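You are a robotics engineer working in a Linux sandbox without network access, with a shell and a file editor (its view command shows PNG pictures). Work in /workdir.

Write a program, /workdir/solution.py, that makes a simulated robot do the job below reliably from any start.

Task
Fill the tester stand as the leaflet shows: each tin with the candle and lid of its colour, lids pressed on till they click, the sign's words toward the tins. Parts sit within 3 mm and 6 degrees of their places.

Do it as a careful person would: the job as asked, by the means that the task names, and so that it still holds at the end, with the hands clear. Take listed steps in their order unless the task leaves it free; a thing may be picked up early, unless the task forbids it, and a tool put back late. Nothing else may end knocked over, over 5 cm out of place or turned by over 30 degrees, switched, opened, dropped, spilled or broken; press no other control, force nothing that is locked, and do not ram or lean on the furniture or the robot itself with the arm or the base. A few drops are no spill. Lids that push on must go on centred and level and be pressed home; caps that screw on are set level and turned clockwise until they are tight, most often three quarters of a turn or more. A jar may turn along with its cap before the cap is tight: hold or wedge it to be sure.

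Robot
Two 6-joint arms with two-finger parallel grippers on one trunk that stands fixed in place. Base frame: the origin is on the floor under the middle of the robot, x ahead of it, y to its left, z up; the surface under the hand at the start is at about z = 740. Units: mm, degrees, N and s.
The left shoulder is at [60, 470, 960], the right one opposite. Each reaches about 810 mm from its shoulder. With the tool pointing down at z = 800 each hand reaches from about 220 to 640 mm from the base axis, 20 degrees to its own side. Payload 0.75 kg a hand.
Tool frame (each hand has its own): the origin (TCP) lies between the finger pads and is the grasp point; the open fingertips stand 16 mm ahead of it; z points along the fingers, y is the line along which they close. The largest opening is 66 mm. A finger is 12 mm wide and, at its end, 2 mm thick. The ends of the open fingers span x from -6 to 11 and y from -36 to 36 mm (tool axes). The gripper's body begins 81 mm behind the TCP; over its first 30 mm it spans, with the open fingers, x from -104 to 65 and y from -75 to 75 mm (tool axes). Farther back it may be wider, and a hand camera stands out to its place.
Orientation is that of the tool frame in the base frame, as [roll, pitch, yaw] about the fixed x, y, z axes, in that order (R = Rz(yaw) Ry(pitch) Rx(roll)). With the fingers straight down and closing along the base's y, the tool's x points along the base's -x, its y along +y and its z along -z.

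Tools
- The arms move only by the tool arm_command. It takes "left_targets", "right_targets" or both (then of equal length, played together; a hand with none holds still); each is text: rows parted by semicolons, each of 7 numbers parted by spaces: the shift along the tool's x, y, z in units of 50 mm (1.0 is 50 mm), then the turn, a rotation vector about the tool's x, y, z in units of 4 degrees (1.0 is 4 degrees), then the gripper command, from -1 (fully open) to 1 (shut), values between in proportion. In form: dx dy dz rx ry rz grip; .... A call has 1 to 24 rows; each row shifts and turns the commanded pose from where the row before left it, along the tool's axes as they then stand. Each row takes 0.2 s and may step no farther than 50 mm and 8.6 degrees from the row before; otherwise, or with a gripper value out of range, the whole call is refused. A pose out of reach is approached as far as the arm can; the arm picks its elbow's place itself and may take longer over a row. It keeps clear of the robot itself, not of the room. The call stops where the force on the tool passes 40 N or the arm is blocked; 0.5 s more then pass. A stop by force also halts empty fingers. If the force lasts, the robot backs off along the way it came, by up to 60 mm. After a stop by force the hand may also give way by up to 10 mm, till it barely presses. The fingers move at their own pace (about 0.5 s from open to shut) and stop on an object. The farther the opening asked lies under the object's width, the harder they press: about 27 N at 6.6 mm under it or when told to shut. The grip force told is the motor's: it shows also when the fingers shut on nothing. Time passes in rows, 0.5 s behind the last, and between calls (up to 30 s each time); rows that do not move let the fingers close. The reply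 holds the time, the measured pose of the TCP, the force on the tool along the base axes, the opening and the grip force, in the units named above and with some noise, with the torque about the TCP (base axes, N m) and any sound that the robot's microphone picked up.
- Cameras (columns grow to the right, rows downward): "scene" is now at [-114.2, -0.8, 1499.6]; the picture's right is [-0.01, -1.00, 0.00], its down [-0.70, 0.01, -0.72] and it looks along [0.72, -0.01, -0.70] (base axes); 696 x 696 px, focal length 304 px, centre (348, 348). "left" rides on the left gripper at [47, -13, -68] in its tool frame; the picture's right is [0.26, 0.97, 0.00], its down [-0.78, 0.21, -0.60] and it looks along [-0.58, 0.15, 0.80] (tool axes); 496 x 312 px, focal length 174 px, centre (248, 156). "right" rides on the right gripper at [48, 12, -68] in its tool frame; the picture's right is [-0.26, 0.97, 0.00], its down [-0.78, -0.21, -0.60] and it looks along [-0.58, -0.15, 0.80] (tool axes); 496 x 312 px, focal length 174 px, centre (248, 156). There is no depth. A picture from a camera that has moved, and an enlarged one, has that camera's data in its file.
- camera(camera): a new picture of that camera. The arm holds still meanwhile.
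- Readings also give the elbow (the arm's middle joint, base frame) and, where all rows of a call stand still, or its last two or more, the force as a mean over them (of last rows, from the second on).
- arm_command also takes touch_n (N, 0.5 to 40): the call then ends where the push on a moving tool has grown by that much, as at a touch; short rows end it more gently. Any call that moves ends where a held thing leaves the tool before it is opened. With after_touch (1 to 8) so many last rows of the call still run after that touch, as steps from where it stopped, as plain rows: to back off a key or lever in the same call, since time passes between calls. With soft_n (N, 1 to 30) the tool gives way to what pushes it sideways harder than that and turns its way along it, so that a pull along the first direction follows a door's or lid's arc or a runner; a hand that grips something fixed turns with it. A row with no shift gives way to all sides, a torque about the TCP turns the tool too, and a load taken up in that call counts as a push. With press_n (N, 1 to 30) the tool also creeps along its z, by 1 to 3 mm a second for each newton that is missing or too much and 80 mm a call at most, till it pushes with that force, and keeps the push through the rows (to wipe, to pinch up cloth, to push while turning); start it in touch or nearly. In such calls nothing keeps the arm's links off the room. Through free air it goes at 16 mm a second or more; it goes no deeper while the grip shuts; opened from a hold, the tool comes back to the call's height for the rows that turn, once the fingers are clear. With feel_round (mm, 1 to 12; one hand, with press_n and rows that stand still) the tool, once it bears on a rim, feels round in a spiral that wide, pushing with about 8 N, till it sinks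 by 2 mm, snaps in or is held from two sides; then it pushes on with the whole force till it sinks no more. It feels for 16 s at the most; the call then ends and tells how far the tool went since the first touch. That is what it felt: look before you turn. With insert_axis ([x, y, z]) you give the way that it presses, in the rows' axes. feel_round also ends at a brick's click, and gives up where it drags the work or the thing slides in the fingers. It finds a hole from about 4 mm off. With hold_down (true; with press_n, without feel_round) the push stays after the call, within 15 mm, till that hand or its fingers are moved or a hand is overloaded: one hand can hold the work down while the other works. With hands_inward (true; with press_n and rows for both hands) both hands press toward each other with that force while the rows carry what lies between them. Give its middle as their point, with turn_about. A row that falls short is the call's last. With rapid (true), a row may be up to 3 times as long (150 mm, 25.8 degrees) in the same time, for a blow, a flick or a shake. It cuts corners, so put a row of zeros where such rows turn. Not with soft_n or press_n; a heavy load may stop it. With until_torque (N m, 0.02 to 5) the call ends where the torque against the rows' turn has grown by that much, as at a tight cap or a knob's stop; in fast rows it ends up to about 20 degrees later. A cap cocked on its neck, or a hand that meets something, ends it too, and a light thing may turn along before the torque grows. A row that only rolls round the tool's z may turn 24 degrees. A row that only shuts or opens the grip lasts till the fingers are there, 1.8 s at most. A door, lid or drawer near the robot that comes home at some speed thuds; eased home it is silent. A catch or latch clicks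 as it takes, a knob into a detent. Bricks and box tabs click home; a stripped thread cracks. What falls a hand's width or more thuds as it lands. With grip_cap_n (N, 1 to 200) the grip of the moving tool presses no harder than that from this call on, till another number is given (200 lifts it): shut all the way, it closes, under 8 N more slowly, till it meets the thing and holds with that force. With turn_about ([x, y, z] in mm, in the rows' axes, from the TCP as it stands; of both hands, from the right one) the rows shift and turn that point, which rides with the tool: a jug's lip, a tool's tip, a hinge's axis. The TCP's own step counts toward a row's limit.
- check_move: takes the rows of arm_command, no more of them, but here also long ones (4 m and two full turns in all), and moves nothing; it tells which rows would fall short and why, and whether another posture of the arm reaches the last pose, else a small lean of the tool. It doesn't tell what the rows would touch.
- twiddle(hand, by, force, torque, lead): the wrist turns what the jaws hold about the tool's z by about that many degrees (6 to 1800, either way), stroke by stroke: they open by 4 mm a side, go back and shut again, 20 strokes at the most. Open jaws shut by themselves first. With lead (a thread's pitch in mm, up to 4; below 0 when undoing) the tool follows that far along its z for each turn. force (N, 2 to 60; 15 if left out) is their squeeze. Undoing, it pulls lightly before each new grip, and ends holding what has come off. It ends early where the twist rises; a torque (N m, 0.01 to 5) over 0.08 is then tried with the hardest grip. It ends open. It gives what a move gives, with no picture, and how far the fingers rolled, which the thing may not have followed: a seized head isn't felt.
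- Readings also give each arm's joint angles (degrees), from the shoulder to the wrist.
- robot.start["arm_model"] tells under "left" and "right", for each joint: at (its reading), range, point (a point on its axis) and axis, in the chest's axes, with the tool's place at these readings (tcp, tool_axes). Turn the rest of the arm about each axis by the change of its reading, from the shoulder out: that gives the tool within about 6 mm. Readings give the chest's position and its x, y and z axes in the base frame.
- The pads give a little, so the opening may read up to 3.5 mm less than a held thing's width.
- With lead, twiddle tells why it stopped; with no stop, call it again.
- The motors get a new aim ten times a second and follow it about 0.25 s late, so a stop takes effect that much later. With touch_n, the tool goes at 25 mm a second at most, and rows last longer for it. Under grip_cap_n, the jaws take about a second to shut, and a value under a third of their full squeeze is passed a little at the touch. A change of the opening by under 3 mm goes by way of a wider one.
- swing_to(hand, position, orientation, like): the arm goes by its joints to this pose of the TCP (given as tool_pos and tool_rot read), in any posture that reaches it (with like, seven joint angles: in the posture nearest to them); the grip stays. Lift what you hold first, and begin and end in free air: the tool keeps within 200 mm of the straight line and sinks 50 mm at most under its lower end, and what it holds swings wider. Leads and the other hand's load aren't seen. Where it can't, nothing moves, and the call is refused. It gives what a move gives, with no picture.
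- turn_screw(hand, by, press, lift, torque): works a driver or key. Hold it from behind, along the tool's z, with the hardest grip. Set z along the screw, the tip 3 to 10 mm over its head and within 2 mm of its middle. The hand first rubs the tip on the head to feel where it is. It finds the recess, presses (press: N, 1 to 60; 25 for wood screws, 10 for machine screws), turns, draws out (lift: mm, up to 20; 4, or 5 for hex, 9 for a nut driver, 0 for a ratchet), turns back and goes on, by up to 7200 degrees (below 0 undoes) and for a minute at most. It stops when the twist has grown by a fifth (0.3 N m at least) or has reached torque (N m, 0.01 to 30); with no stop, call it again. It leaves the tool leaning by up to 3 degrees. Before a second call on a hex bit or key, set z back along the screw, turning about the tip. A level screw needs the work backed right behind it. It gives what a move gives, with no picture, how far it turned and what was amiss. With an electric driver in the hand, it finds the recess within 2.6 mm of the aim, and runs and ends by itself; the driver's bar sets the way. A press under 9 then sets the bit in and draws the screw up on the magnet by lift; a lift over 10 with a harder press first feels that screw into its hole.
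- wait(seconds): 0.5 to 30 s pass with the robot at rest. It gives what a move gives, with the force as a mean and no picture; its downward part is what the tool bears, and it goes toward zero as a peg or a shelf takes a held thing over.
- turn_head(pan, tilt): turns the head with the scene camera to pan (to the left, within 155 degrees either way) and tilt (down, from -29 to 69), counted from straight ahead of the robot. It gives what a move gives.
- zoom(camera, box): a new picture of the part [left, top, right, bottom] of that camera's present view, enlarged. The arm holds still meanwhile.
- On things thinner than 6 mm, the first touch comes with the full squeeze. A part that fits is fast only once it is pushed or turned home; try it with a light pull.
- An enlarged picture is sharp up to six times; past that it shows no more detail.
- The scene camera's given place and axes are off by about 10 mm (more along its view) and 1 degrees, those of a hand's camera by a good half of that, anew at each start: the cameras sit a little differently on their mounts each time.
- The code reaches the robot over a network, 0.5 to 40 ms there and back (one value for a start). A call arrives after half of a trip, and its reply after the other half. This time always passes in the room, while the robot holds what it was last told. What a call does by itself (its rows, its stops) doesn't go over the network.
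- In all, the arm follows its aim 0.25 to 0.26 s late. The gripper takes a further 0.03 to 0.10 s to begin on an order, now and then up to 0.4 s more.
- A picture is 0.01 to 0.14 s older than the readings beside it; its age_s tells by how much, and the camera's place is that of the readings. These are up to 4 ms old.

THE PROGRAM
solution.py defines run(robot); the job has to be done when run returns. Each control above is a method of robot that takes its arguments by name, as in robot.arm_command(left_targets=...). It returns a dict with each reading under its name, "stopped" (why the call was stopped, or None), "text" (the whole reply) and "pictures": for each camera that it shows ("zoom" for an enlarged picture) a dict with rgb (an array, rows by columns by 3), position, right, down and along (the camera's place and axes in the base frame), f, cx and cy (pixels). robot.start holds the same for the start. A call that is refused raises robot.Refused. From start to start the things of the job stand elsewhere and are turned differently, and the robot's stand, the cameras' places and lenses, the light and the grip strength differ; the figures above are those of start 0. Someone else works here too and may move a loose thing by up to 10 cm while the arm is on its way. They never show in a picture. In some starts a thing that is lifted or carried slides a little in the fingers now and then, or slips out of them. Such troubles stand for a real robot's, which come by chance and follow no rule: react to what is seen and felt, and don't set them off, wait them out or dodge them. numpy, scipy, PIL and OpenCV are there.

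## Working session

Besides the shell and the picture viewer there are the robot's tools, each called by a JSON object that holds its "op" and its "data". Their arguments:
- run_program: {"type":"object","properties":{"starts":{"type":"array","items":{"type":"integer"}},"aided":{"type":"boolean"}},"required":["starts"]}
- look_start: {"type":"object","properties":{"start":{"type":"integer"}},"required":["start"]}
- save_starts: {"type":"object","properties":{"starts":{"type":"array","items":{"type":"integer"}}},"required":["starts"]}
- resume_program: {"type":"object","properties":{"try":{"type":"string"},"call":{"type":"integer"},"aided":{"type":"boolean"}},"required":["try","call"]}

Start 0 reads:
clock: 0.0
left_tool_pos: [343.8, 84.4, 1003.6]
left_tool_rot: [179.4, -0.5, 179.9]
left_ft_force: [-1.7, 0.0, -0.4]
left_moment: [0.02, -0.04, -0.01]
left_finger_gap: 66.1
left_grasp_force: 0.1
left_joint angles: [53.6, 25.1, 0.0, 65.4, 0.1, 90.2, 53.5]
left_elbow: [168.7, 324.7, 1204.9]
right_tool_pos: [447.5, -336.1, 1020.5]
right_tool_rot: [-179.8, -0.6, -180.0]
right_ft_force: [-0.2, 0.5, 0.1]
right_moment: [-0.06, -0.03, -0.01]
right_finger_gap: 66.1
right_grasp_force: 0.0
right_joint angles: [19.1, 10.5, 0.0, 84.1, 0.0, 86.1, 19.0]
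right_elbow: [164.4, -435.2, 1242.8]
chest position: [-0.0, -0.0, 960.0]
chest axes: [[1.0, 0.0, 0.0], [0.0, 1.0, 0.0], [0.0, 0.0, 1.0]]
head pan, tilt: [-0.5, 44.2]
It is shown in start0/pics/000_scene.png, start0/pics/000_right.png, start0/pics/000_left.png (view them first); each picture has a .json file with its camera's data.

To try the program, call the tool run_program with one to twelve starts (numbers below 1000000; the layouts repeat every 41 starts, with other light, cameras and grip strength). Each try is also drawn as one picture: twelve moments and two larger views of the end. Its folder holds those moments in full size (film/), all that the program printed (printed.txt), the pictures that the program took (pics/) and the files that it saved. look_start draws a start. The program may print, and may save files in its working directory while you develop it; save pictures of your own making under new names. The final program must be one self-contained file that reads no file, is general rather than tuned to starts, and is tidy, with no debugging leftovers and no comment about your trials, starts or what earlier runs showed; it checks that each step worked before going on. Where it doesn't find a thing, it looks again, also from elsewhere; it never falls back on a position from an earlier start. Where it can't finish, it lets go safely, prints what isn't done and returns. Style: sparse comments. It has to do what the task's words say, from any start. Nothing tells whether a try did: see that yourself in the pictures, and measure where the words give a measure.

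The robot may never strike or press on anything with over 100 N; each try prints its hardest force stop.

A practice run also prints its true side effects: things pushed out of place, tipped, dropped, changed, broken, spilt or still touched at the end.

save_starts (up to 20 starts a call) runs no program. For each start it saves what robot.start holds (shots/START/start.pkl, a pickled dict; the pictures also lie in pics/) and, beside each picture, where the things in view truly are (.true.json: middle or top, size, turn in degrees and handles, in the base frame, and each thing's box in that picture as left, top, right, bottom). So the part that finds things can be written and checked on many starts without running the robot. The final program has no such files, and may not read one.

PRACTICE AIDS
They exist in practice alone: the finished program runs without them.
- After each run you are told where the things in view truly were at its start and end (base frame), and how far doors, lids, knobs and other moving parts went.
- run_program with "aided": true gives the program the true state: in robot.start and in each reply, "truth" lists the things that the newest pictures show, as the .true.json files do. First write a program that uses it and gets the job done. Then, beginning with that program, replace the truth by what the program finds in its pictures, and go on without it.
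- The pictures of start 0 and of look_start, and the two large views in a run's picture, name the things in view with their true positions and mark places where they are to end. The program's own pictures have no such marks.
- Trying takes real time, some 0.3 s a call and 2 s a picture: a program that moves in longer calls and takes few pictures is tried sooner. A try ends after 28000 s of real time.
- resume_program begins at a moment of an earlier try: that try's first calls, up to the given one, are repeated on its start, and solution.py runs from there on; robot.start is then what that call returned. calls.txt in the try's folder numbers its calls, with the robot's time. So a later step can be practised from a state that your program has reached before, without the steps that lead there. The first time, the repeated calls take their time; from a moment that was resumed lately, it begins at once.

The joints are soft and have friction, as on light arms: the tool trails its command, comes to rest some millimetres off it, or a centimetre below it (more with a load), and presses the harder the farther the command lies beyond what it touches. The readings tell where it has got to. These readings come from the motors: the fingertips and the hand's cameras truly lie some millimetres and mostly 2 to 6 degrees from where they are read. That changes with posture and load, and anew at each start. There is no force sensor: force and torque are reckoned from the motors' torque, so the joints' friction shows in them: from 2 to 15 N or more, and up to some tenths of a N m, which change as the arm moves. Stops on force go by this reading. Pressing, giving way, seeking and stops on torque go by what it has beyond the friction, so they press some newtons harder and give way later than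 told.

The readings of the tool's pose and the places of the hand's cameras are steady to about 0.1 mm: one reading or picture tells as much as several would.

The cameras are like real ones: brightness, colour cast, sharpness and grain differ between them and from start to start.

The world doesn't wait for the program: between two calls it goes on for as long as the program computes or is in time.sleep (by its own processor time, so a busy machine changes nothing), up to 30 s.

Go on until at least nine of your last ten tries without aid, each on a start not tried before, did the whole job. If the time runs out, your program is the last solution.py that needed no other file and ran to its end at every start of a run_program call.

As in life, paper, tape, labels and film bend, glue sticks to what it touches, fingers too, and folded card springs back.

```bash
cd /workdir; ls -laR . | head -50; cat start0/pics/*.json; nproc; free -g; python3 -V; pip list 2>/dev/null | head -50
```

```text
.:
total 16
drwxr-xr-x  4 agent agent 4096 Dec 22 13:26 .
drwxr-xr-x 22 root  root  4096 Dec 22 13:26 ..
drwxr-xr-x  2 agent agent 4096 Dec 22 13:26 pics
drwxr-xr-x  3 agent agent 4096 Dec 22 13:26 start0

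./pics:
total 8
drwxr-xr-x 2 agent agent 4096 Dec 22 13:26 .
drwxr-xr-x 4 agent agent 4096 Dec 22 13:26 ..

./start0:
total 12
drwxr-xr-x 3 agent agent 4096 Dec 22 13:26 .
drwxr-xr-x 4 agent agent 4096 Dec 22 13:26 ..
drwxr-xr-x 2 agent agent 4096 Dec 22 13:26 pics

./start0/pics:
total 1056
drwxr-xr-x 2 agent agent   4096 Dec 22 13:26 .
drwxr-xr-x 3 agent agent   4096 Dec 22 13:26 ..
-rw-r--r-- 1 agent agent    195 Jan  1  1970 000_left.json
-rw-r--r-- 1 agent agent 224174 Jan  1  1970 000_left.png
-rw-r--r-- 1 agent agent    196 Jan  1  1970 000_right.json
-rw-r--r-- 1 agent agent 215647 Jan  1  1970 000_right.png
-rw-r--r-- 1 agent agent    193 Jan  1  1970 000_scene.json
-rw-r--r-- 1 agent agent 616081 Jan  1  1970 000_scene.png
{"position": [297.0, 71.2, 1071.9], "right": [-0.2539, 0.9672, 0.0108], "down": [0.7811, 0.1984, 0.5921], "along": [0.5705, 0.1587, -0.8058], "f": 173.6, "cx": 248.0, "cy": 156.0, "age_s": 0.023}{"position": [400.9, -323.9, 1089.2], "right": [0.256, 0.9667, -0.0058], "down": [0.7813, -0.2033, 0.59], "along": [0.5691, -0.1556, -0.8074], "f": 173.6, "cx": 248.0, "cy": 156.0, "age_s": 0.022}{"position": [-114.2, -0.8, 1499.6], "right": [-0.0086, -1.0, 0.0], "down": [-0.6969, 0.006, -0.7172], "along": [0.7172, -0.0062, -0.6969], "f": 304.3, "cx": 348.0, "cy": 348.0, "age_s": 0.044}2
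               total        used        free      shared  buff/cache   available
Mem:               3           0           3           0           0           3
Swap:              0           0           0
Python 3.13.15
```

View /workdir/start0/pics/000_scene.png

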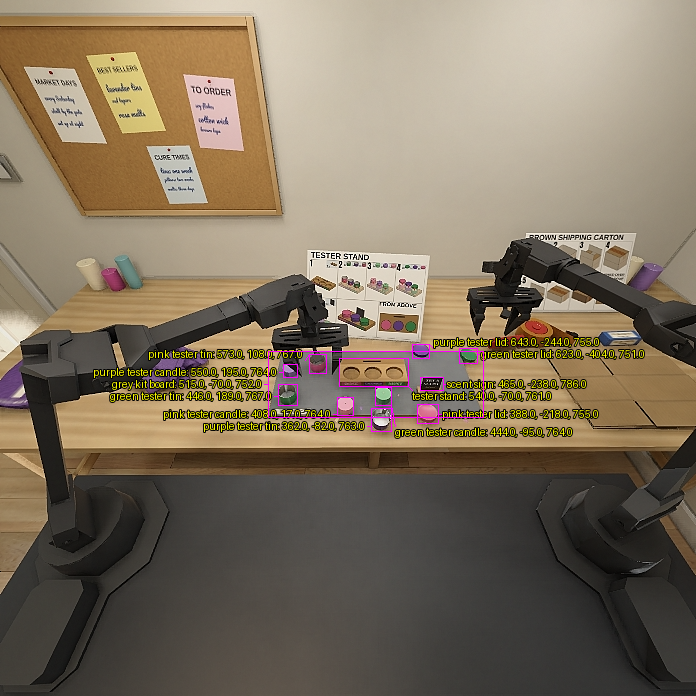

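View /workdir/start0/pics/000_right.png

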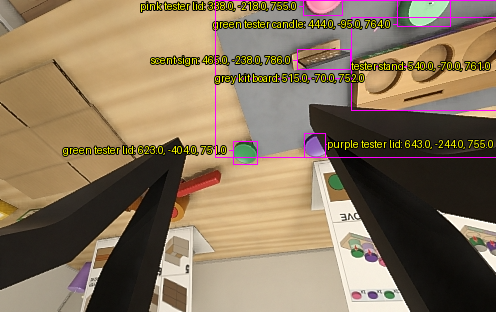

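View /workdir/start0/pics/000_left.png

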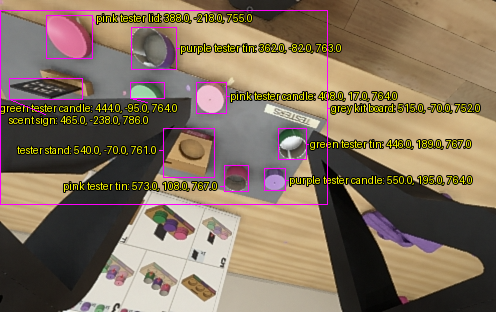

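{"op": "save_starts", "data": {"starts": [0,1,2,3,4,5,6,7,8,9,10,11,12,13,14,15,16,17,18,19]}}

```text
shots/0: start.pkl, pics/000_scene.true.json, pics/000_right.true.json, pics/000_left.true.json
shots/1: start.pkl, pics/000_scene.true.json, pics/000_right.true.json, pics/000_left.true.json
shots/2: start.pkl, pics/000_scene.true.json, pics/000_right.true.json, pics/000_left.true.json
shots/3: start.pkl, pics/000_scene.true.json, pics/000_right.true.json, pics/000_left.true.json
shots/4: start.pkl, pics/000_scene.true.json, pics/000_right.true.json, pics/000_left.true.json
shots/5: start.pkl, pics/000_scene.true.json, pics/000_right.true.json, pics/000_left.true.json
shots/6: start.pkl, pics/000_scene.true.json, pics/000_right.true.json, pics/000_left.true.json
shots/7: start.pkl, pics/000_scene.true.json, pics/000_right.true.json, pics/000_left.true.json
shots/8: start.pkl, pics/000_scene.true.json, pics/000_right.true.json, pics/000_left.true.json
shots/9: start.pkl, pics/000_scene.true.json, pics/000_right.true.json, pics/000_left.true.json
shots/10: start.pkl, pics/000_scene.true.json, pics/000_right.true.json, pics/000_left.true.json
shots/11: start.pkl, pics/000_scene.true.json, pics/000_right.true.json, pics/000_left.true.json
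shots/12: start.pkl, pics/000_scene.true.json, pics/000_right.true.json, pics/000_left.true.json
shots/13: start.pkl, pics/000_scene.true.json, pics/000_right.true.json, pics/000_left.true.json
shots/14: start.pkl, pics/000_scene.true.json, pics/000_right.true.json, pics/000_left.true.json
shots/15: start.pkl, pics/000_scene.true.json, pics/000_right.true.json, pics/000_left.true.json
shots/16: start.pkl, pics/000_scene.true.json, pics/000_right.true.json, pics/000_left.true.json
shots/17: start.pkl, pics/000_scene.true.json, pics/000_right.true.json, pics/000_left.true.json
shots/18: start.pkl, pics/000_scene.true.json, pics/000_right.true.json, pics/000_left.true.json
shots/19: start.pkl, pics/000_scene.true.json, pics/000_right.true.json, pics/000_left.true.json
```

```bash
cd /workdir; ls -R shots/0; cat shots/0/pics/*scene*.true.json; python3 -c "
import pickle
d=pickle.load(open('shots/0/start.pkl','rb'))
for k,v in d.items():
    if k!='pictures': print(k, repr(v))
import cv2, scipy, numpy; print(cv2.__version__, scipy.__version__, numpy.__version__)
"
```

```text
shots/0:
pics
start.pkl

shots/0/pics:
000_left.json
000_left.png
000_left.true.json
000_right.json
000_right.png
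000_right.true.json
000_scene.json
000_scene.png
000_scene.true.json
{"time_s": 0.0, "things": [{"name": "tester stand", "centre": [540.0, -70.0, 761.0], "size": [212.0, 100.0, 24.0], "yaw": -90.0, "tilt": 0, "foot_top_z": [749.0, 773.0], "box": [339, 358, 408, 386]}, {"name": "pink tester tin", "centre": [573.0, 108.0, 767.0], "size": [52.0, 52.0, 36.0], "yaw": 111.0, "tilt": 0, "foot_top_z": [749.0, 785.0], "box": [309, 354, 326, 373]}, {"name": "pink tester candle", "centre": [408.0, 17.0, 764.0], "size": [47.0, 47.0, 30.0], "yaw": -32.0, "tilt": 0, "foot_top_z": [749.0, 779.0], "box": [337, 397, 353, 415]}, {"name": "purple tester tin", "centre": [362.0, -82.0, 763.0], "size": [52.0, 52.0, 36.0], "yaw": -15.0, "tilt": 12, "foot_top_z": [739.0, 787.0], "box": [371, 408, 391, 431]}, {"name": "purple tester candle", "centre": [550.0, 195.0, 764.0], "size": [47.0, 47.0, 30.0], "yaw": -101.0, "tilt": 0, "foot_top_z": [749.0, 779.0], "box": [283, 364, 297, 377]}, {"name": "green tester tin", "centre": [446.0, 189.0, 767.0], "size": [52.0, 52.0, 36.0], "yaw": 72.0, "tilt": 0, "foot_top_z": [749.0, 785.0], "box": [278, 384, 297, 405]}, {"name": "green tester candle", "centre": [444.0, -95.0, 764.0], "size": [47.0, 47.0, 30.0], "yaw": 9.0, "tilt": 0, "foot_top_z": [749.0, 779.0], "box": [375, 387, 391, 405]}, {"name": "scent sign", "centre": [465.0, -238.0, 786.0], "size": [56.0, 4.0, 70.0], "yaw": -90.0, "tilt": 0, "foot_top_z": [751.0, 821.0], "box": [420, 377, 443, 390]}, {"name": "pink tester lid", "centre": [388.0, -218.0, 755.0], "size": [57.0, 57.0, 12.0], "yaw": 96.0, "tilt": 0, "foot_top_z": [749.0, 761.0], "box": [417, 404, 438, 423]}, {"name": "purple tester lid", "centre": [643.0, -244.0, 755.0], "size": [57.0, 57.0, 12.0], "yaw": 69.0, "tilt": 0, "foot_top_z": [749.0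, 761.0], "box": [412, 344, 429, 358]}, {"name": "green tester lid", "centre": [623.0, -404.0, 751.0], "size": [57.0, 57.0, 12.0], "yaw": 121.0, "tilt": 10, "foot_top_z": [738.0, 764.0], "box": [459, 348, 477, 363]}, {"name": "grey kit board", "centre": [515.0, -70.0, 752.0], "size": [620.0, 260.0, 25.0], "yaw": -90.0, "tilt": 0, "foot_top_z": [740.0, 765.0], "box": [268, 351, 483, 417]}]}stopped None
text 'clock: 0.0\nleft_tool_pos: [343.8, 84.4, 1003.6]\nleft_tool_rot: [179.4, -0.5, 179.9]\nleft_ft_force: [-1.7, 0.0, -0.4]\nleft_moment: [0.02, -0.04, -0.01]\nleft_finger_gap: 66.1\nleft_grasp_force: 0.1\nleft_joint angles: [53.6, 25.1, 0.0, 65.4, 0.1, 90.2, 53.5]\nleft_elbow: [168.7, 324.7, 1204.9]\nright_tool_pos: [447.5, -336.1, 1020.5]\nright_tool_rot: [-179.8, -0.6, -180.0]\nright_ft_force: [-0.2, 0.5, 0.1]\nright_moment: [-0.06, -0.03, -0.01]\nright_finger_gap: 66.1\nright_grasp_force: 0.0\nright_joint angles: [19.1, 10.5, 0.0, 84.1, 0.0, 86.1, 19.0]\nright_elbow: [164.4, -435.2, 1242.8]\nchest position: [-0.0, -0.0, 960.0]\nchest axes: [[1.0, 0.0, 0.0], [0.0, 1.0, 0.0], [0.0, 0.0, 1.0]]\nhead pan, tilt: [-0.5, 44.2]'
clock 0.0
left_tool_pos [343.8, 84.4, 1003.6]
left_tool_rot [179.4, -0.5, 179.9]
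left_ft_force [-1.7, 0.0, -0.4]
left_moment [0.02, -0.04, -0.01]
left_finger_gap 66.1
left_grasp_force 0.1
left_joint angles [53.6, 25.1, 0.0, 65.4, 0.1, 90.2, 53.5]
left_elbow [168.7, 324.7, 1204.9]
right_tool_pos [447.5, -336.1, 1020.5]
right_tool_rot [-179.8, -0.6, -180.0]
right_ft_force [-0.2, 0.5, 0.1]
right_moment [-0.06, -0.03, -0.01]
right_finger_gap 66.1
right_grasp_force 0.0
right_joint angles [19.1, 10.5, 0.0, 84.1, 0.0, 86.1, 19.0]
right_elbow [164.4, -435.2, 1242.8]
chest position [-0.0, -0.0, 960.0]
chest axes [[1.0, 0.0, 0.0], [0.0, 1.0, 0.0], [0.0, 0.0, 1.0]]
head pan, tilt [-0.5, 44.2]
arm_model {'left': {'at': [53.61, 25.14, 0.0, 65.4, 0.12, 90.23, 53.49], 'range': [[-175.0, 175.0], [-104.0, 70.0], [0.0, 0.0], [2.0, 178.0], [-175.0, 175.0], [-105.0, 126.0], [-175.0, 175.0]], 'point': [[60.0, 470.0, -48.0], [60.0, 470.0, 0.0], [60.0, 470.0, 0.0], [167.6, 324.0, 246.3], [286.2, 163.0, 244.4], [345.5, 82.5, 243.4], [344.5, 83.5, 138.7]], 'axis': [[0.0, 0.0, -1.0], [0.805, 0.5932, 0.0], [0.0, 0.0, 0.0], [0.805, 0.5932, 0.0], [-0.5932, 0.805, 0.0095], [0.805, 0.5932, -0.002], [0.0096, -0.0097, 0.9999]], 'slides': [False, False, False, False, False, False, False], 'tcp': [343.7, 84.4, 43.7], 'tool_axes': [[-1.0, 0.0013, 0.0088], [0.0014, 1.0, 0.0097], [-0.0088, 0.0097, -0.9999]]}, 'right': {'at': [19.05, 10.46, 0.0, 84.08, 0.03, 86.11, 18.97], 'range': [[-175.0, 175.0], [-104.0, 70.0], [0.0, 0.0], [2.0, 178.0], [-175.0, 175.0], [-105.0, 126.0], [-175.0, 175.0]], 'point': [[60.0, -470.0, -48.1], [60.0, -470.0, 0.0], [60.0, -470.0, 0.0], [166.8, -433.1, 284.2], [355.3, -368.0, 268.4], [449.5, -335.5, 260.5], [448.4, -335.8, 155.7]], 'axis': [[0.0, 0.0, 1.0], [-0.3264, 0.9452, 0.0], [0.0, 0.0, 0.0], [-0.3264, 0.9452, 0.0], [0.9423, 0.3254, -0.0791], [-0.3264, 0.9452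, 0.0006], [-0.0109, -0.0032, -0.9999]], 'slides': [False, False, False, False, False, False, False], 'tcp': [447.4, -336.1, 60.7], 'tool_axes': [[-0.9999, -0.0005, 0.0101], [-0.0005, 1.0, -0.0032], [-0.0101, -0.0032, -0.9999]]}}
4.12.0 1.16.1 2.3.5
```

{"op": "save_starts", "data": {"starts": [20,21,22,23,24,25,26,27,28,29,30]}}

```text
shots/20: start.pkl, pics/000_scene.true.json, pics/000_right.true.json, pics/000_left.true.json
shots/21: start.pkl, pics/000_scene.true.json, pics/000_right.true.json, pics/000_left.true.json
shots/22: start.pkl, pics/000_scene.true.json, pics/000_right.true.json, pics/000_left.true.json
shots/23: start.pkl, pics/000_scene.true.json, pics/000_right.true.json, pics/000_left.true.json
shots/24: start.pkl, pics/000_scene.true.json, pics/000_right.true.json, pics/000_left.true.json
shots/25: start.pkl, pics/000_scene.true.json, pics/000_right.true.json, pics/000_left.true.json
shots/26: start.pkl, pics/000_scene.true.json, pics/000_right.true.json, pics/000_left.true.json
shots/27: start.pkl, pics/000_scene.true.json, pics/000_right.true.json, pics/000_left.true.json
shots/28: start.pkl, pics/000_scene.true.json, pics/000_right.true.json, pics/000_left.true.json
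shots/29: start.pkl, pics/000_scene.true.json, pics/000_right.true.json, pics/000_left.true.json
shots/30: start.pkl, pics/000_scene.true.json, pics/000_right.true.json, pics/000_left.true.json
```

```bash
cd /workdir; python3 -c "
import json
for s in range(20):
    t=json.load(open(f'shots/{s}/pics/000_scene.true.json'))
    print('---',s)
    for x in t['things']:
        print('  %-22s'%x['name'],x['centre'],x['size'],x['yaw'],x['tilt'],x['foot_top_z'], {k:v for k,v in x.items() if k not in ('name','centre','size','yaw','tilt','foot_top_z','box')} or '')
"
```

```text
--- 0
  tester stand           [540.0, -70.0, 761.0] [212.0, 100.0, 24.0] -90.0 0 [749.0, 773.0] 
  pink tester tin        [573.0, 108.0, 767.0] [52.0, 52.0, 36.0] 111.0 0 [749.0, 785.0] 
  pink tester candle     [408.0, 17.0, 764.0] [47.0, 47.0, 30.0] -32.0 0 [749.0, 779.0] 
  purple tester tin      [362.0, -82.0, 763.0] [52.0, 52.0, 36.0] -15.0 12 [739.0, 787.0] 
  purple tester candle   [550.0, 195.0, 764.0] [47.0, 47.0, 30.0] -101.0 0 [749.0, 779.0] 
  green tester tin       [446.0, 189.0, 767.0] [52.0, 52.0, 36.0] 72.0 0 [749.0, 785.0] 
  green tester candle    [444.0, -95.0, 764.0] [47.0, 47.0, 30.0] 9.0 0 [749.0, 779.0] 
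  scent sign             [465.0, -238.0, 786.0] [56.0, 4.0, 70.0] -90.0 0 [751.0, 821.0] 
  pink tester lid        [388.0, -218.0, 755.0] [57.0, 57.0, 12.0] 96.0 0 [749.0, 761.0] 
  purple tester lid      [643.0, -244.0, 755.0] [57.0, 57.0, 12.0] 69.0 0 [749.0, 761.0] 
  green tester lid       [623.0, -404.0, 751.0] [57.0, 57.0, 12.0] 121.0 10 [738.0, 764.0] 
  grey kit board         [515.0, -70.0, 752.0] [620.0, 260.0, 25.0] -90.0 0 [740.0, 765.0] 
--- 1
  tester stand           [507.0, -61.0, 761.0] [212.0, 100.0, 24.0] 10.0 0 [749.0, 773.0] 
  pink tester tin        [550.0, 70.0, 767.0] [52.0, 52.0, 36.0] 32.0 0 [749.0, 785.0] 
  pink tester candle     [312.0, 31.0, 761.0] [47.0, 47.0, 30.0] 73.0 15 [738.0, 783.0] 
  purple tester tin      [395.0, 257.0, 767.0] [52.0, 52.0, 36.0] 58.0 0 [749.0, 785.0] 
  purple tester candle   [640.0, 264.0, 755.0] [47.0, 47.0, 30.0] 15.0 0 [740.0, 770.0] 
  green tester tin       [485.0, 277.0, 767.0] [52.0, 52.0, 36.0] 155.0 0 [749.0, 785.0] 
  green tester candle    [310.0, 133.0, 760.0] [47.0, 47.0, 30.0] -61.0 14 [738.0, 782.0] 
  scent sign             [403.0, -192.0, 786.0] [56.0, 4.0, 70.0] -91.0 0 [751.0, 821.0] 
  pink tester lid        [356.0, -246.0, 755.0] [57.0, 57.0, 12.0] 83.0 0 [749.0, 761.0] 
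  purple tester lid      [387.0, -323.0, 755.0] [57.0, 57.0, 12.0] -94.0 0 [749.0, 761.0] 
  green tester lid       [473.0, -306.0, 755.0] [57.0, 57.0, 12.0] -156.0 0 [749.0, 761.0] 
  grey kit board         [456.0, -25.0, 752.0] [620.0, 260.0, 25.0] -91.0 0 [740.0, 765.0] 
--- 2
  tester stand           [490.0, 30.0, 761.0] [212.0, 100.0, 24.0] -90.0 0 [749.0, 773.0] 
  pink tester tin        [696.0, 297.0, 758.0] [52.0, 52.0, 36.0] 65.0 0 [740.0, 776.0] 
  pink tester candle     [536.0, 406.0, 755.0] [47.0, 47.0, 30.0] 156.0 0 [740.0, 770.0] 
  purple tester tin      [517.0, 293.0, 767.0] [52.0, 52.0, 36.0] -105.0 0 [749.0, 785.0] 
  purple tester candle   [352.0, 132.0, 764.0] [47.0, 47.0, 30.0] 178.0 0 [749.0, 779.0] 
  green tester tin       [590.0, 166.0, 767.0] [52.0, 52.0, 36.0] -101.0 0 [749.0, 785.0] 
  green tester candle    [316.0, 322.0, 760.0] [47.0, 47.0, 30.0] -132.0 13 [737.0, 783.0] 
  scent sign             [415.0, -138.0, 786.0] [56.0, 4.0, 70.0] -90.0 0 [751.0, 821.0] 
  pink tester lid        [329.0, 41.0, 754.0] [57.0, 57.0, 12.0] -131.0 16 [737.0, 771.0] 
  purple tester lid      [470.0, -150.0, 755.0] [57.0, 57.0, 12.0] -5.0 0 [749.0, 761.0] 
  green tester lid       [336.0, -176.0, 755.0] [57.0, 57.0, 12.0] 129.0 0 [749.0, 761.0] 
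  grey kit board         [465.0, 30.0, 752.0] [620.0, 260.0, 25.0] -90.0 0 [740.0, 765.0] 
--- 3
  tester stand           [540.0, -20.0, 761.0] [212.0, 100.0, 24.0] -90.0 0 [749.0, 773.0] 
  pink tester tin        [417.0, 79.0, 767.0] [52.0, 52.0, 36.0] -77.0 0 [749.0, 785.0] 
  pink tester candle     [334.0, 160.0, 755.0] [47.0, 47.0, 30.0] 7.0 0 [740.0, 770.0] 
  purple tester tin      [633.0, -95.0, 767.0] [52.0, 52.0, 36.0] 173.0 0 [749.0, 785.0] 
  purple tester candle   [610.0, 289.0, 764.0] [47.0, 47.0, 30.0] -165.0 0 [749.0, 779.0] 
  green tester tin       [639.0, 194.0, 767.0] [52.0, 52.0, 36.0] 148.0 0 [749.0, 785.0] 
  green tester candle    [502.0, 309.0, 760.0] [47.0, 47.0, 30.0] -132.0 14 [737.0, 783.0] 
  scent sign             [465.0, -188.0, 786.0] [56.0, 4.0, 70.0] -90.0 0 [751.0, 821.0] 
  pink tester lid        [448.0, -383.0, 746.0] [57.0, 57.0, 12.0] -102.0 0 [740.0, 752.0] 
  purple tester lid      [435.0, -43.0, 755.0] [57.0, 57.0, 12.0] 35.0 0 [749.0, 761.0] 
  green tester lid       [371.0, -157.0, 752.0] [57.0, 57.0, 12.0] 75.0 12 [739.0, 766.0] 
  grey kit board         [515.0, -20.0, 752.0] [620.0, 260.0, 25.0] -90.0 0 [740.0, 765.0] 
--- 4
  tester stand           [490.0, 80.0, 761.0] [212.0, 100.0, 24.0] -90.0 0 [749.0, 773.0] 
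  pink tester tin        [484.0, 443.0, 758.0] [52.0, 52.0, 36.0] 114.0 0 [740.0, 776.0] 
  pink tester candle     [593.0, 172.0, 764.0] [47.0, 47.0, 30.0] -60.0 0 [749.0, 779.0] 
  purple tester tin      [377.0, 340.0, 767.0] [52.0, 52.0, 36.0] -112.0 0 [749.0, 785.0] 
  purple tester candle   [605.0, 76.0, 762.0] [47.0, 47.0, 30.0] -107.0 19 [738.0, 786.0] 
  green tester tin       [343.0, 163.0, 767.0] [52.0, 52.0, 36.0] -5.0 0 [749.0, 785.0] 
  green tester candle    [591.0, 340.0, 764.0] [47.0, 47.0, 30.0] 45.0 0 [749.0, 779.0] 
  scent sign             [415.0, -88.0, 786.0] [56.0, 4.0, 70.0] -90.0 0 [751.0, 821.0] 
  pink tester lid        [293.0, 82.0, 746.0] [57.0, 57.0, 12.0] -71.0 0 [740.0, 752.0] 
  purple tester lid      [504.0, -171.0, 755.0] [57.0, 57.0, 12.0] -82.0 0 [749.0, 761.0] 
  green tester lid       [606.0, -211.0, 752.0] [57.0, 57.0, 12.0] 39.0 12 [738.0, 766.0] 
  grey kit board         [465.0, 80.0, 752.0] [620.0, 260.0, 25.0] -90.0 0 [740.0, 765.0] 
--- 5
  tester stand           [490.0, -20.0, 761.0] [212.0, 100.0, 24.0] -90.0 0 [749.0, 773.0] 
  pink tester tin        [585.0, 229.0, 767.0] [52.0, 52.0, 36.0] 81.0 0 [749.0, 785.0] 
  pink tester candle     [499.0, 193.0, 764.0] [47.0, 47.0, 30.0] 52.0 0 [749.0, 779.0] 
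  purple tester tin      [371.0, 163.0, 767.0] [52.0, 52.0, 36.0] 121.0 0 [749.0, 785.0] 
  purple tester candle   [663.0, 367.0, 755.0] [47.0, 47.0, 30.0] 90.0 0 [740.0, 770.0] 
  green tester tin       [389.0, -22.0, 767.0] [52.0, 52.0, 36.0] 149.0 0 [749.0, 785.0] 
  green tester candle    [510.0, -183.0, 764.0] [47.0, 47.0, 30.0] 162.0 0 [749.0, 779.0] 
  scent sign             [415.0, -188.0, 786.0] [56.0, 4.0, 70.0] -90.0 0 [751.0, 821.0] 
  pink tester lid        [296.0, -60.0, 746.0] [57.0, 57.0, 12.0] -90.0 0 [740.0, 752.0] 
  purple tester lid      [586.0, -142.0, 755.0] [57.0, 57.0, 12.0] 81.0 0 [749.0, 761.0] 
  green tester lid       [613.0, -319.0, 751.0] [57.0, 57.0, 12.0] -152.0 10 [738.0, 764.0] 
  grey kit board         [465.0, -20.0, 752.0] [620.0, 260.0, 25.0] -90.0 0 [740.0, 765.0] 
--- 6
  tester stand           [560.0, 1.0, 761.0] [212.0, 100.0, 24.0] -139.0 0 [749.0, 773.0] 
  pink tester tin        [420.0, 257.0, 767.0] [52.0, 52.0, 36.0] -179.0 0 [749.0, 785.0] 
  pink tester candle     [340.0, 55.0, 755.0] [47.0, 47.0, 30.0] 45.0 0 [740.0, 770.0] 
  purple tester tin      [358.0, 145.0, 762.0] [52.0, 52.0, 36.0] -138.0 11 [738.0, 787.0] 
  purple tester candle   [589.0, 265.0, 764.0] [47.0, 47.0, 30.0] 61.0 0 [749.0, 779.0] 
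  green tester tin       [617.0, 354.0, 758.0] [52.0, 52.0, 36.0] 103.0 0 [740.0, 776.0] 
  green tester candle    [593.0, 168.0, 764.0] [47.0, 47.0, 30.0] -102.0 0 [749.0, 779.0] 
  scent sign             [465.0, -188.0, 786.0] [56.0, 4.0, 70.0] -90.0 0 [751.0, 821.0] 
  pink tester lid        [382.0, -63.0, 755.0] [57.0, 57.0, 12.0] -158.0 18 [737.0, 772.0] 
  purple tester lid      [390.0, -184.0, 755.0] [57.0, 57.0, 12.0] 82.0 0 [749.0, 761.0] 
  green tester lid       [514.0, -276.0, 755.0] [57.0, 57.0, 12.0] -117.0 0 [749.0, 761.0] 
  grey kit board         [515.0, -20.0, 752.0] [620.0, 260.0, 25.0] -90.0 0 [740.0, 765.0] 
--- 7
  tester stand           [415.0, 4.0, 761.0] [212.0, 100.0, 24.0] -22.0 0 [749.0, 773.0] 
  pink tester tin        [393.0, 181.0, 767.0] [52.0, 52.0, 36.0] 10.0 0 [749.0, 785.0] 
  pink tester candle     [315.0, 330.0, 764.0] [47.0, 47.0, 30.0] -46.0 0 [749.0, 779.0] 
  purple tester tin      [425.0, 284.0, 767.0] [52.0, 52.0, 36.0] -90.0 0 [749.0, 785.0] 
  purple tester candle   [640.0, 291.0, 755.0] [47.0, 47.0, 30.0] 94.0 0 [740.0, 770.0] 
  green tester tin       [303.0, 185.0, 767.0] [52.0, 52.0, 36.0] 25.0 0 [749.0, 785.0] 
  green tester candle    [465.0, 360.0, 760.0] [47.0, 47.0, 30.0] -46.0 13 [737.0, 782.0] 
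  scent sign             [365.0, -138.0, 786.0] [56.0, 4.0, 70.0] -90.0 0 [751.0, 821.0] 
  pink tester lid        [487.0, -235.0, 755.0] [57.0, 57.0, 12.0] 159.0 0 [749.0, 761.0] 
  purple tester lid      [495.0, -140.0, 755.0] [57.0, 57.0, 12.0] 90.0 0 [749.0, 761.0] 
  green tester lid       [312.0, -285.0, 754.0] [57.0, 57.0, 12.0] 130.0 16 [737.0, 770.0] 
  grey kit board         [415.0, 30.0, 752.0] [620.0, 260.0, 25.0] -90.0 0 [740.0, 765.0] 
  tester stand leaflet   [686.0, -32.0, 873.0] [420.0, 193.0, 265.0] -96.0 0 [740.0, 1005.0] 
--- 8
  tester stand           [551.0, -128.0, 761.0] [212.0, 100.0, 24.0] -84.0 0 [749.0, 773.0] 
  pink tester tin        [578.0, 157.0, 767.0] [52.0, 52.0, 36.0] 59.0 0 [749.0, 785.0] 
  pink tester candle     [443.0, -125.0, 764.0] [47.0, 47.0, 30.0] 45.0 0 [749.0, 779.0] 
  purple tester tin      [287.0, 80.0, 758.0] [52.0, 52.0, 36.0] -177.0 0 [740.0, 776.0] 
  purple tester candle   [438.0, 126.0, 764.0] [47.0, 47.0, 30.0] -114.0 0 [749.0, 779.0] 
  green tester tin       [383.0, 8.0, 767.0] [52.0, 52.0, 36.0] 20.0 0 [749.0, 785.0] 
  green tester candle    [536.0, 257.0, 755.0] [47.0, 47.0, 30.0] 75.0 0 [740.0, 770.0] 
  scent sign             [415.0, -288.0, 786.0] [56.0, 4.0, 70.0] -90.0 0 [751.0, 821.0] 
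  pink tester lid        [450.0, -496.0, 746.0] [57.0, 57.0, 12.0] 145.0 0 [740.0, 752.0] 
  purple tester lid      [331.0, -163.0, 754.0] [57.0, 57.0, 12.0] -135.0 17 [737.0, 772.0] 
  green tester lid       [506.0, -329.0, 755.0] [57.0, 57.0, 12.0] 162.0 0 [749.0, 761.0] 
  grey kit board         [465.0, -120.0, 752.0] [620.0, 260.0, 25.0] -90.0 0 [740.0, 765.0] 
--- 9
  tester stand           [418.0, 84.0, 761.0] [212.0, 100.0, 24.0] 88.0 0 [749.0, 773.0] 
  pink tester tin        [608.0, 12.0, 764.0] [52.0, 52.0, 36.0] 1.0 16 [739.0, 789.0] 
  pink tester candle     [334.0, 329.0, 762.0] [47.0, 47.0, 30.0] -169.0 22 [738.0, 787.0] 
  purple tester tin      [560.0, 141.0, 767.0] [52.0, 52.0, 36.0] -167.0 0 [749.0, 785.0] 
  purple tester candle   [541.0, 421.0, 760.0] [47.0, 47.0, 30.0] -32.0 14 [738.0, 782.0] 
  green tester tin       [482.0, 309.0, 767.0] [52.0, 52.0, 36.0] 53.0 0 [749.0, 785.0] 
  green tester candle    [576.0, 298.0, 764.0] [47.0, 47.0, 30.0] -3.0 0 [749.0, 779.0] 
  scent sign             [413.0, -74.0, 786.0] [56.0, 4.0, 70.0] -91.0 0 [751.0, 821.0] 
  pink tester lid        [553.0, -294.0, 746.0] [57.0, 57.0, 12.0] 5.0 0 [740.0, 752.0] 
  purple tester lid      [527.0, -129.0, 755.0] [57.0, 57.0, 12.0] -78.0 0 [749.0, 761.0] 
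  green tester lid       [386.0, -162.0, 755.0] [57.0, 57.0, 12.0] -37.0 0 [749.0, 761.0] 
  grey kit board         [467.0, 93.0, 752.0] [620.0, 260.0, 25.0] -91.0 0 [740.0, 765.0] 
  tester stand leaflet   [758.0, 8.0, 873.0] [420.0, 193.0, 265.0] -88.0 0 [740.0, 1005.0] 
--- 10
  tester stand           [537.0, 2.0, 761.0] [212.0, 100.0, 24.0] -90.0 0 [749.0, 773.0] 
  pink tester tin        [506.0, 298.0, 767.0] [52.0, 52.0, 36.0] 5.0 0 [749.0, 785.0] 
  pink tester candle     [398.0, 145.0, 764.0] [47.0, 47.0, 30.0] -72.0 0 [749.0, 779.0] 
  purple tester tin      [578.0, 328.0, 764.0] [52.0, 52.0, 36.0] -12.0 14 [738.0, 789.0] 
  purple tester candle   [481.0, 152.0, 764.0] [47.0, 47.0, 30.0] -105.0 0 [749.0, 779.0] 
  green tester tin       [721.0, 254.0, 758.0] [52.0, 52.0, 36.0] -110.0 0 [740.0, 776.0] 
  green tester candle    [398.0, 242.0, 764.0] [47.0, 47.0, 30.0] -169.0 0 [749.0, 779.0] 
  scent sign             [463.0, -166.0, 786.0] [56.0, 4.0, 70.0] -90.0 0 [751.0, 821.0] 
  pink tester lid        [442.0, 9.0, 755.0] [57.0, 57.0, 12.0] 3.0 0 [749.0, 761.0] 
  purple tester lid      [377.0, -86.0, 754.0] [57.0, 57.0, 12.0] -147.0 16 [737.0, 771.0] 
  green tester lid       [561.0, -314.0, 754.0] [57.0, 57.0, 12.0] 75.0 16 [738.0, 769.0] 
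  grey kit board         [512.0, 2.0, 752.0] [620.0, 260.0, 25.0] -90.0 0 [740.0, 765.0] Traceback (most recent call last):
  File "<string>", line 7, in <module>
    print('  %-22s'%x['name'],x['centre'],x['size'],x['yaw'],x['tilt'],x['foot_top_z'], {k:v for k,v in x.items() if k not in ('name','centre','size','yaw','tilt','foot_top_z','box')} or '')
                                          ~^^^^^^^^
KeyError: 'size'
```

```bash
cd /workdir; mkdir -p dev; python3 -c "
from PIL import Image
import json
W=Image.new('RGB',(1920,1500))
for i in range(6):
    im=Image.open(f'shots/{i}/pics/000_scene.png')
    t=json.load(open(f'shots/{i}/pics/000_scene.true.json'))
    b=t['things'][0]['box']; cx=(b[0]+b[2])//2; cy=(b[1]+b[3])//2
    W.paste(im.crop((cx-192,cy-130,cx+192,cy+70)).resize((960,500),Image.LANCZOS),((i%2)*960,(i//2)*500))
W.save('dev/m.png')
"
```

```text
(no output)
```

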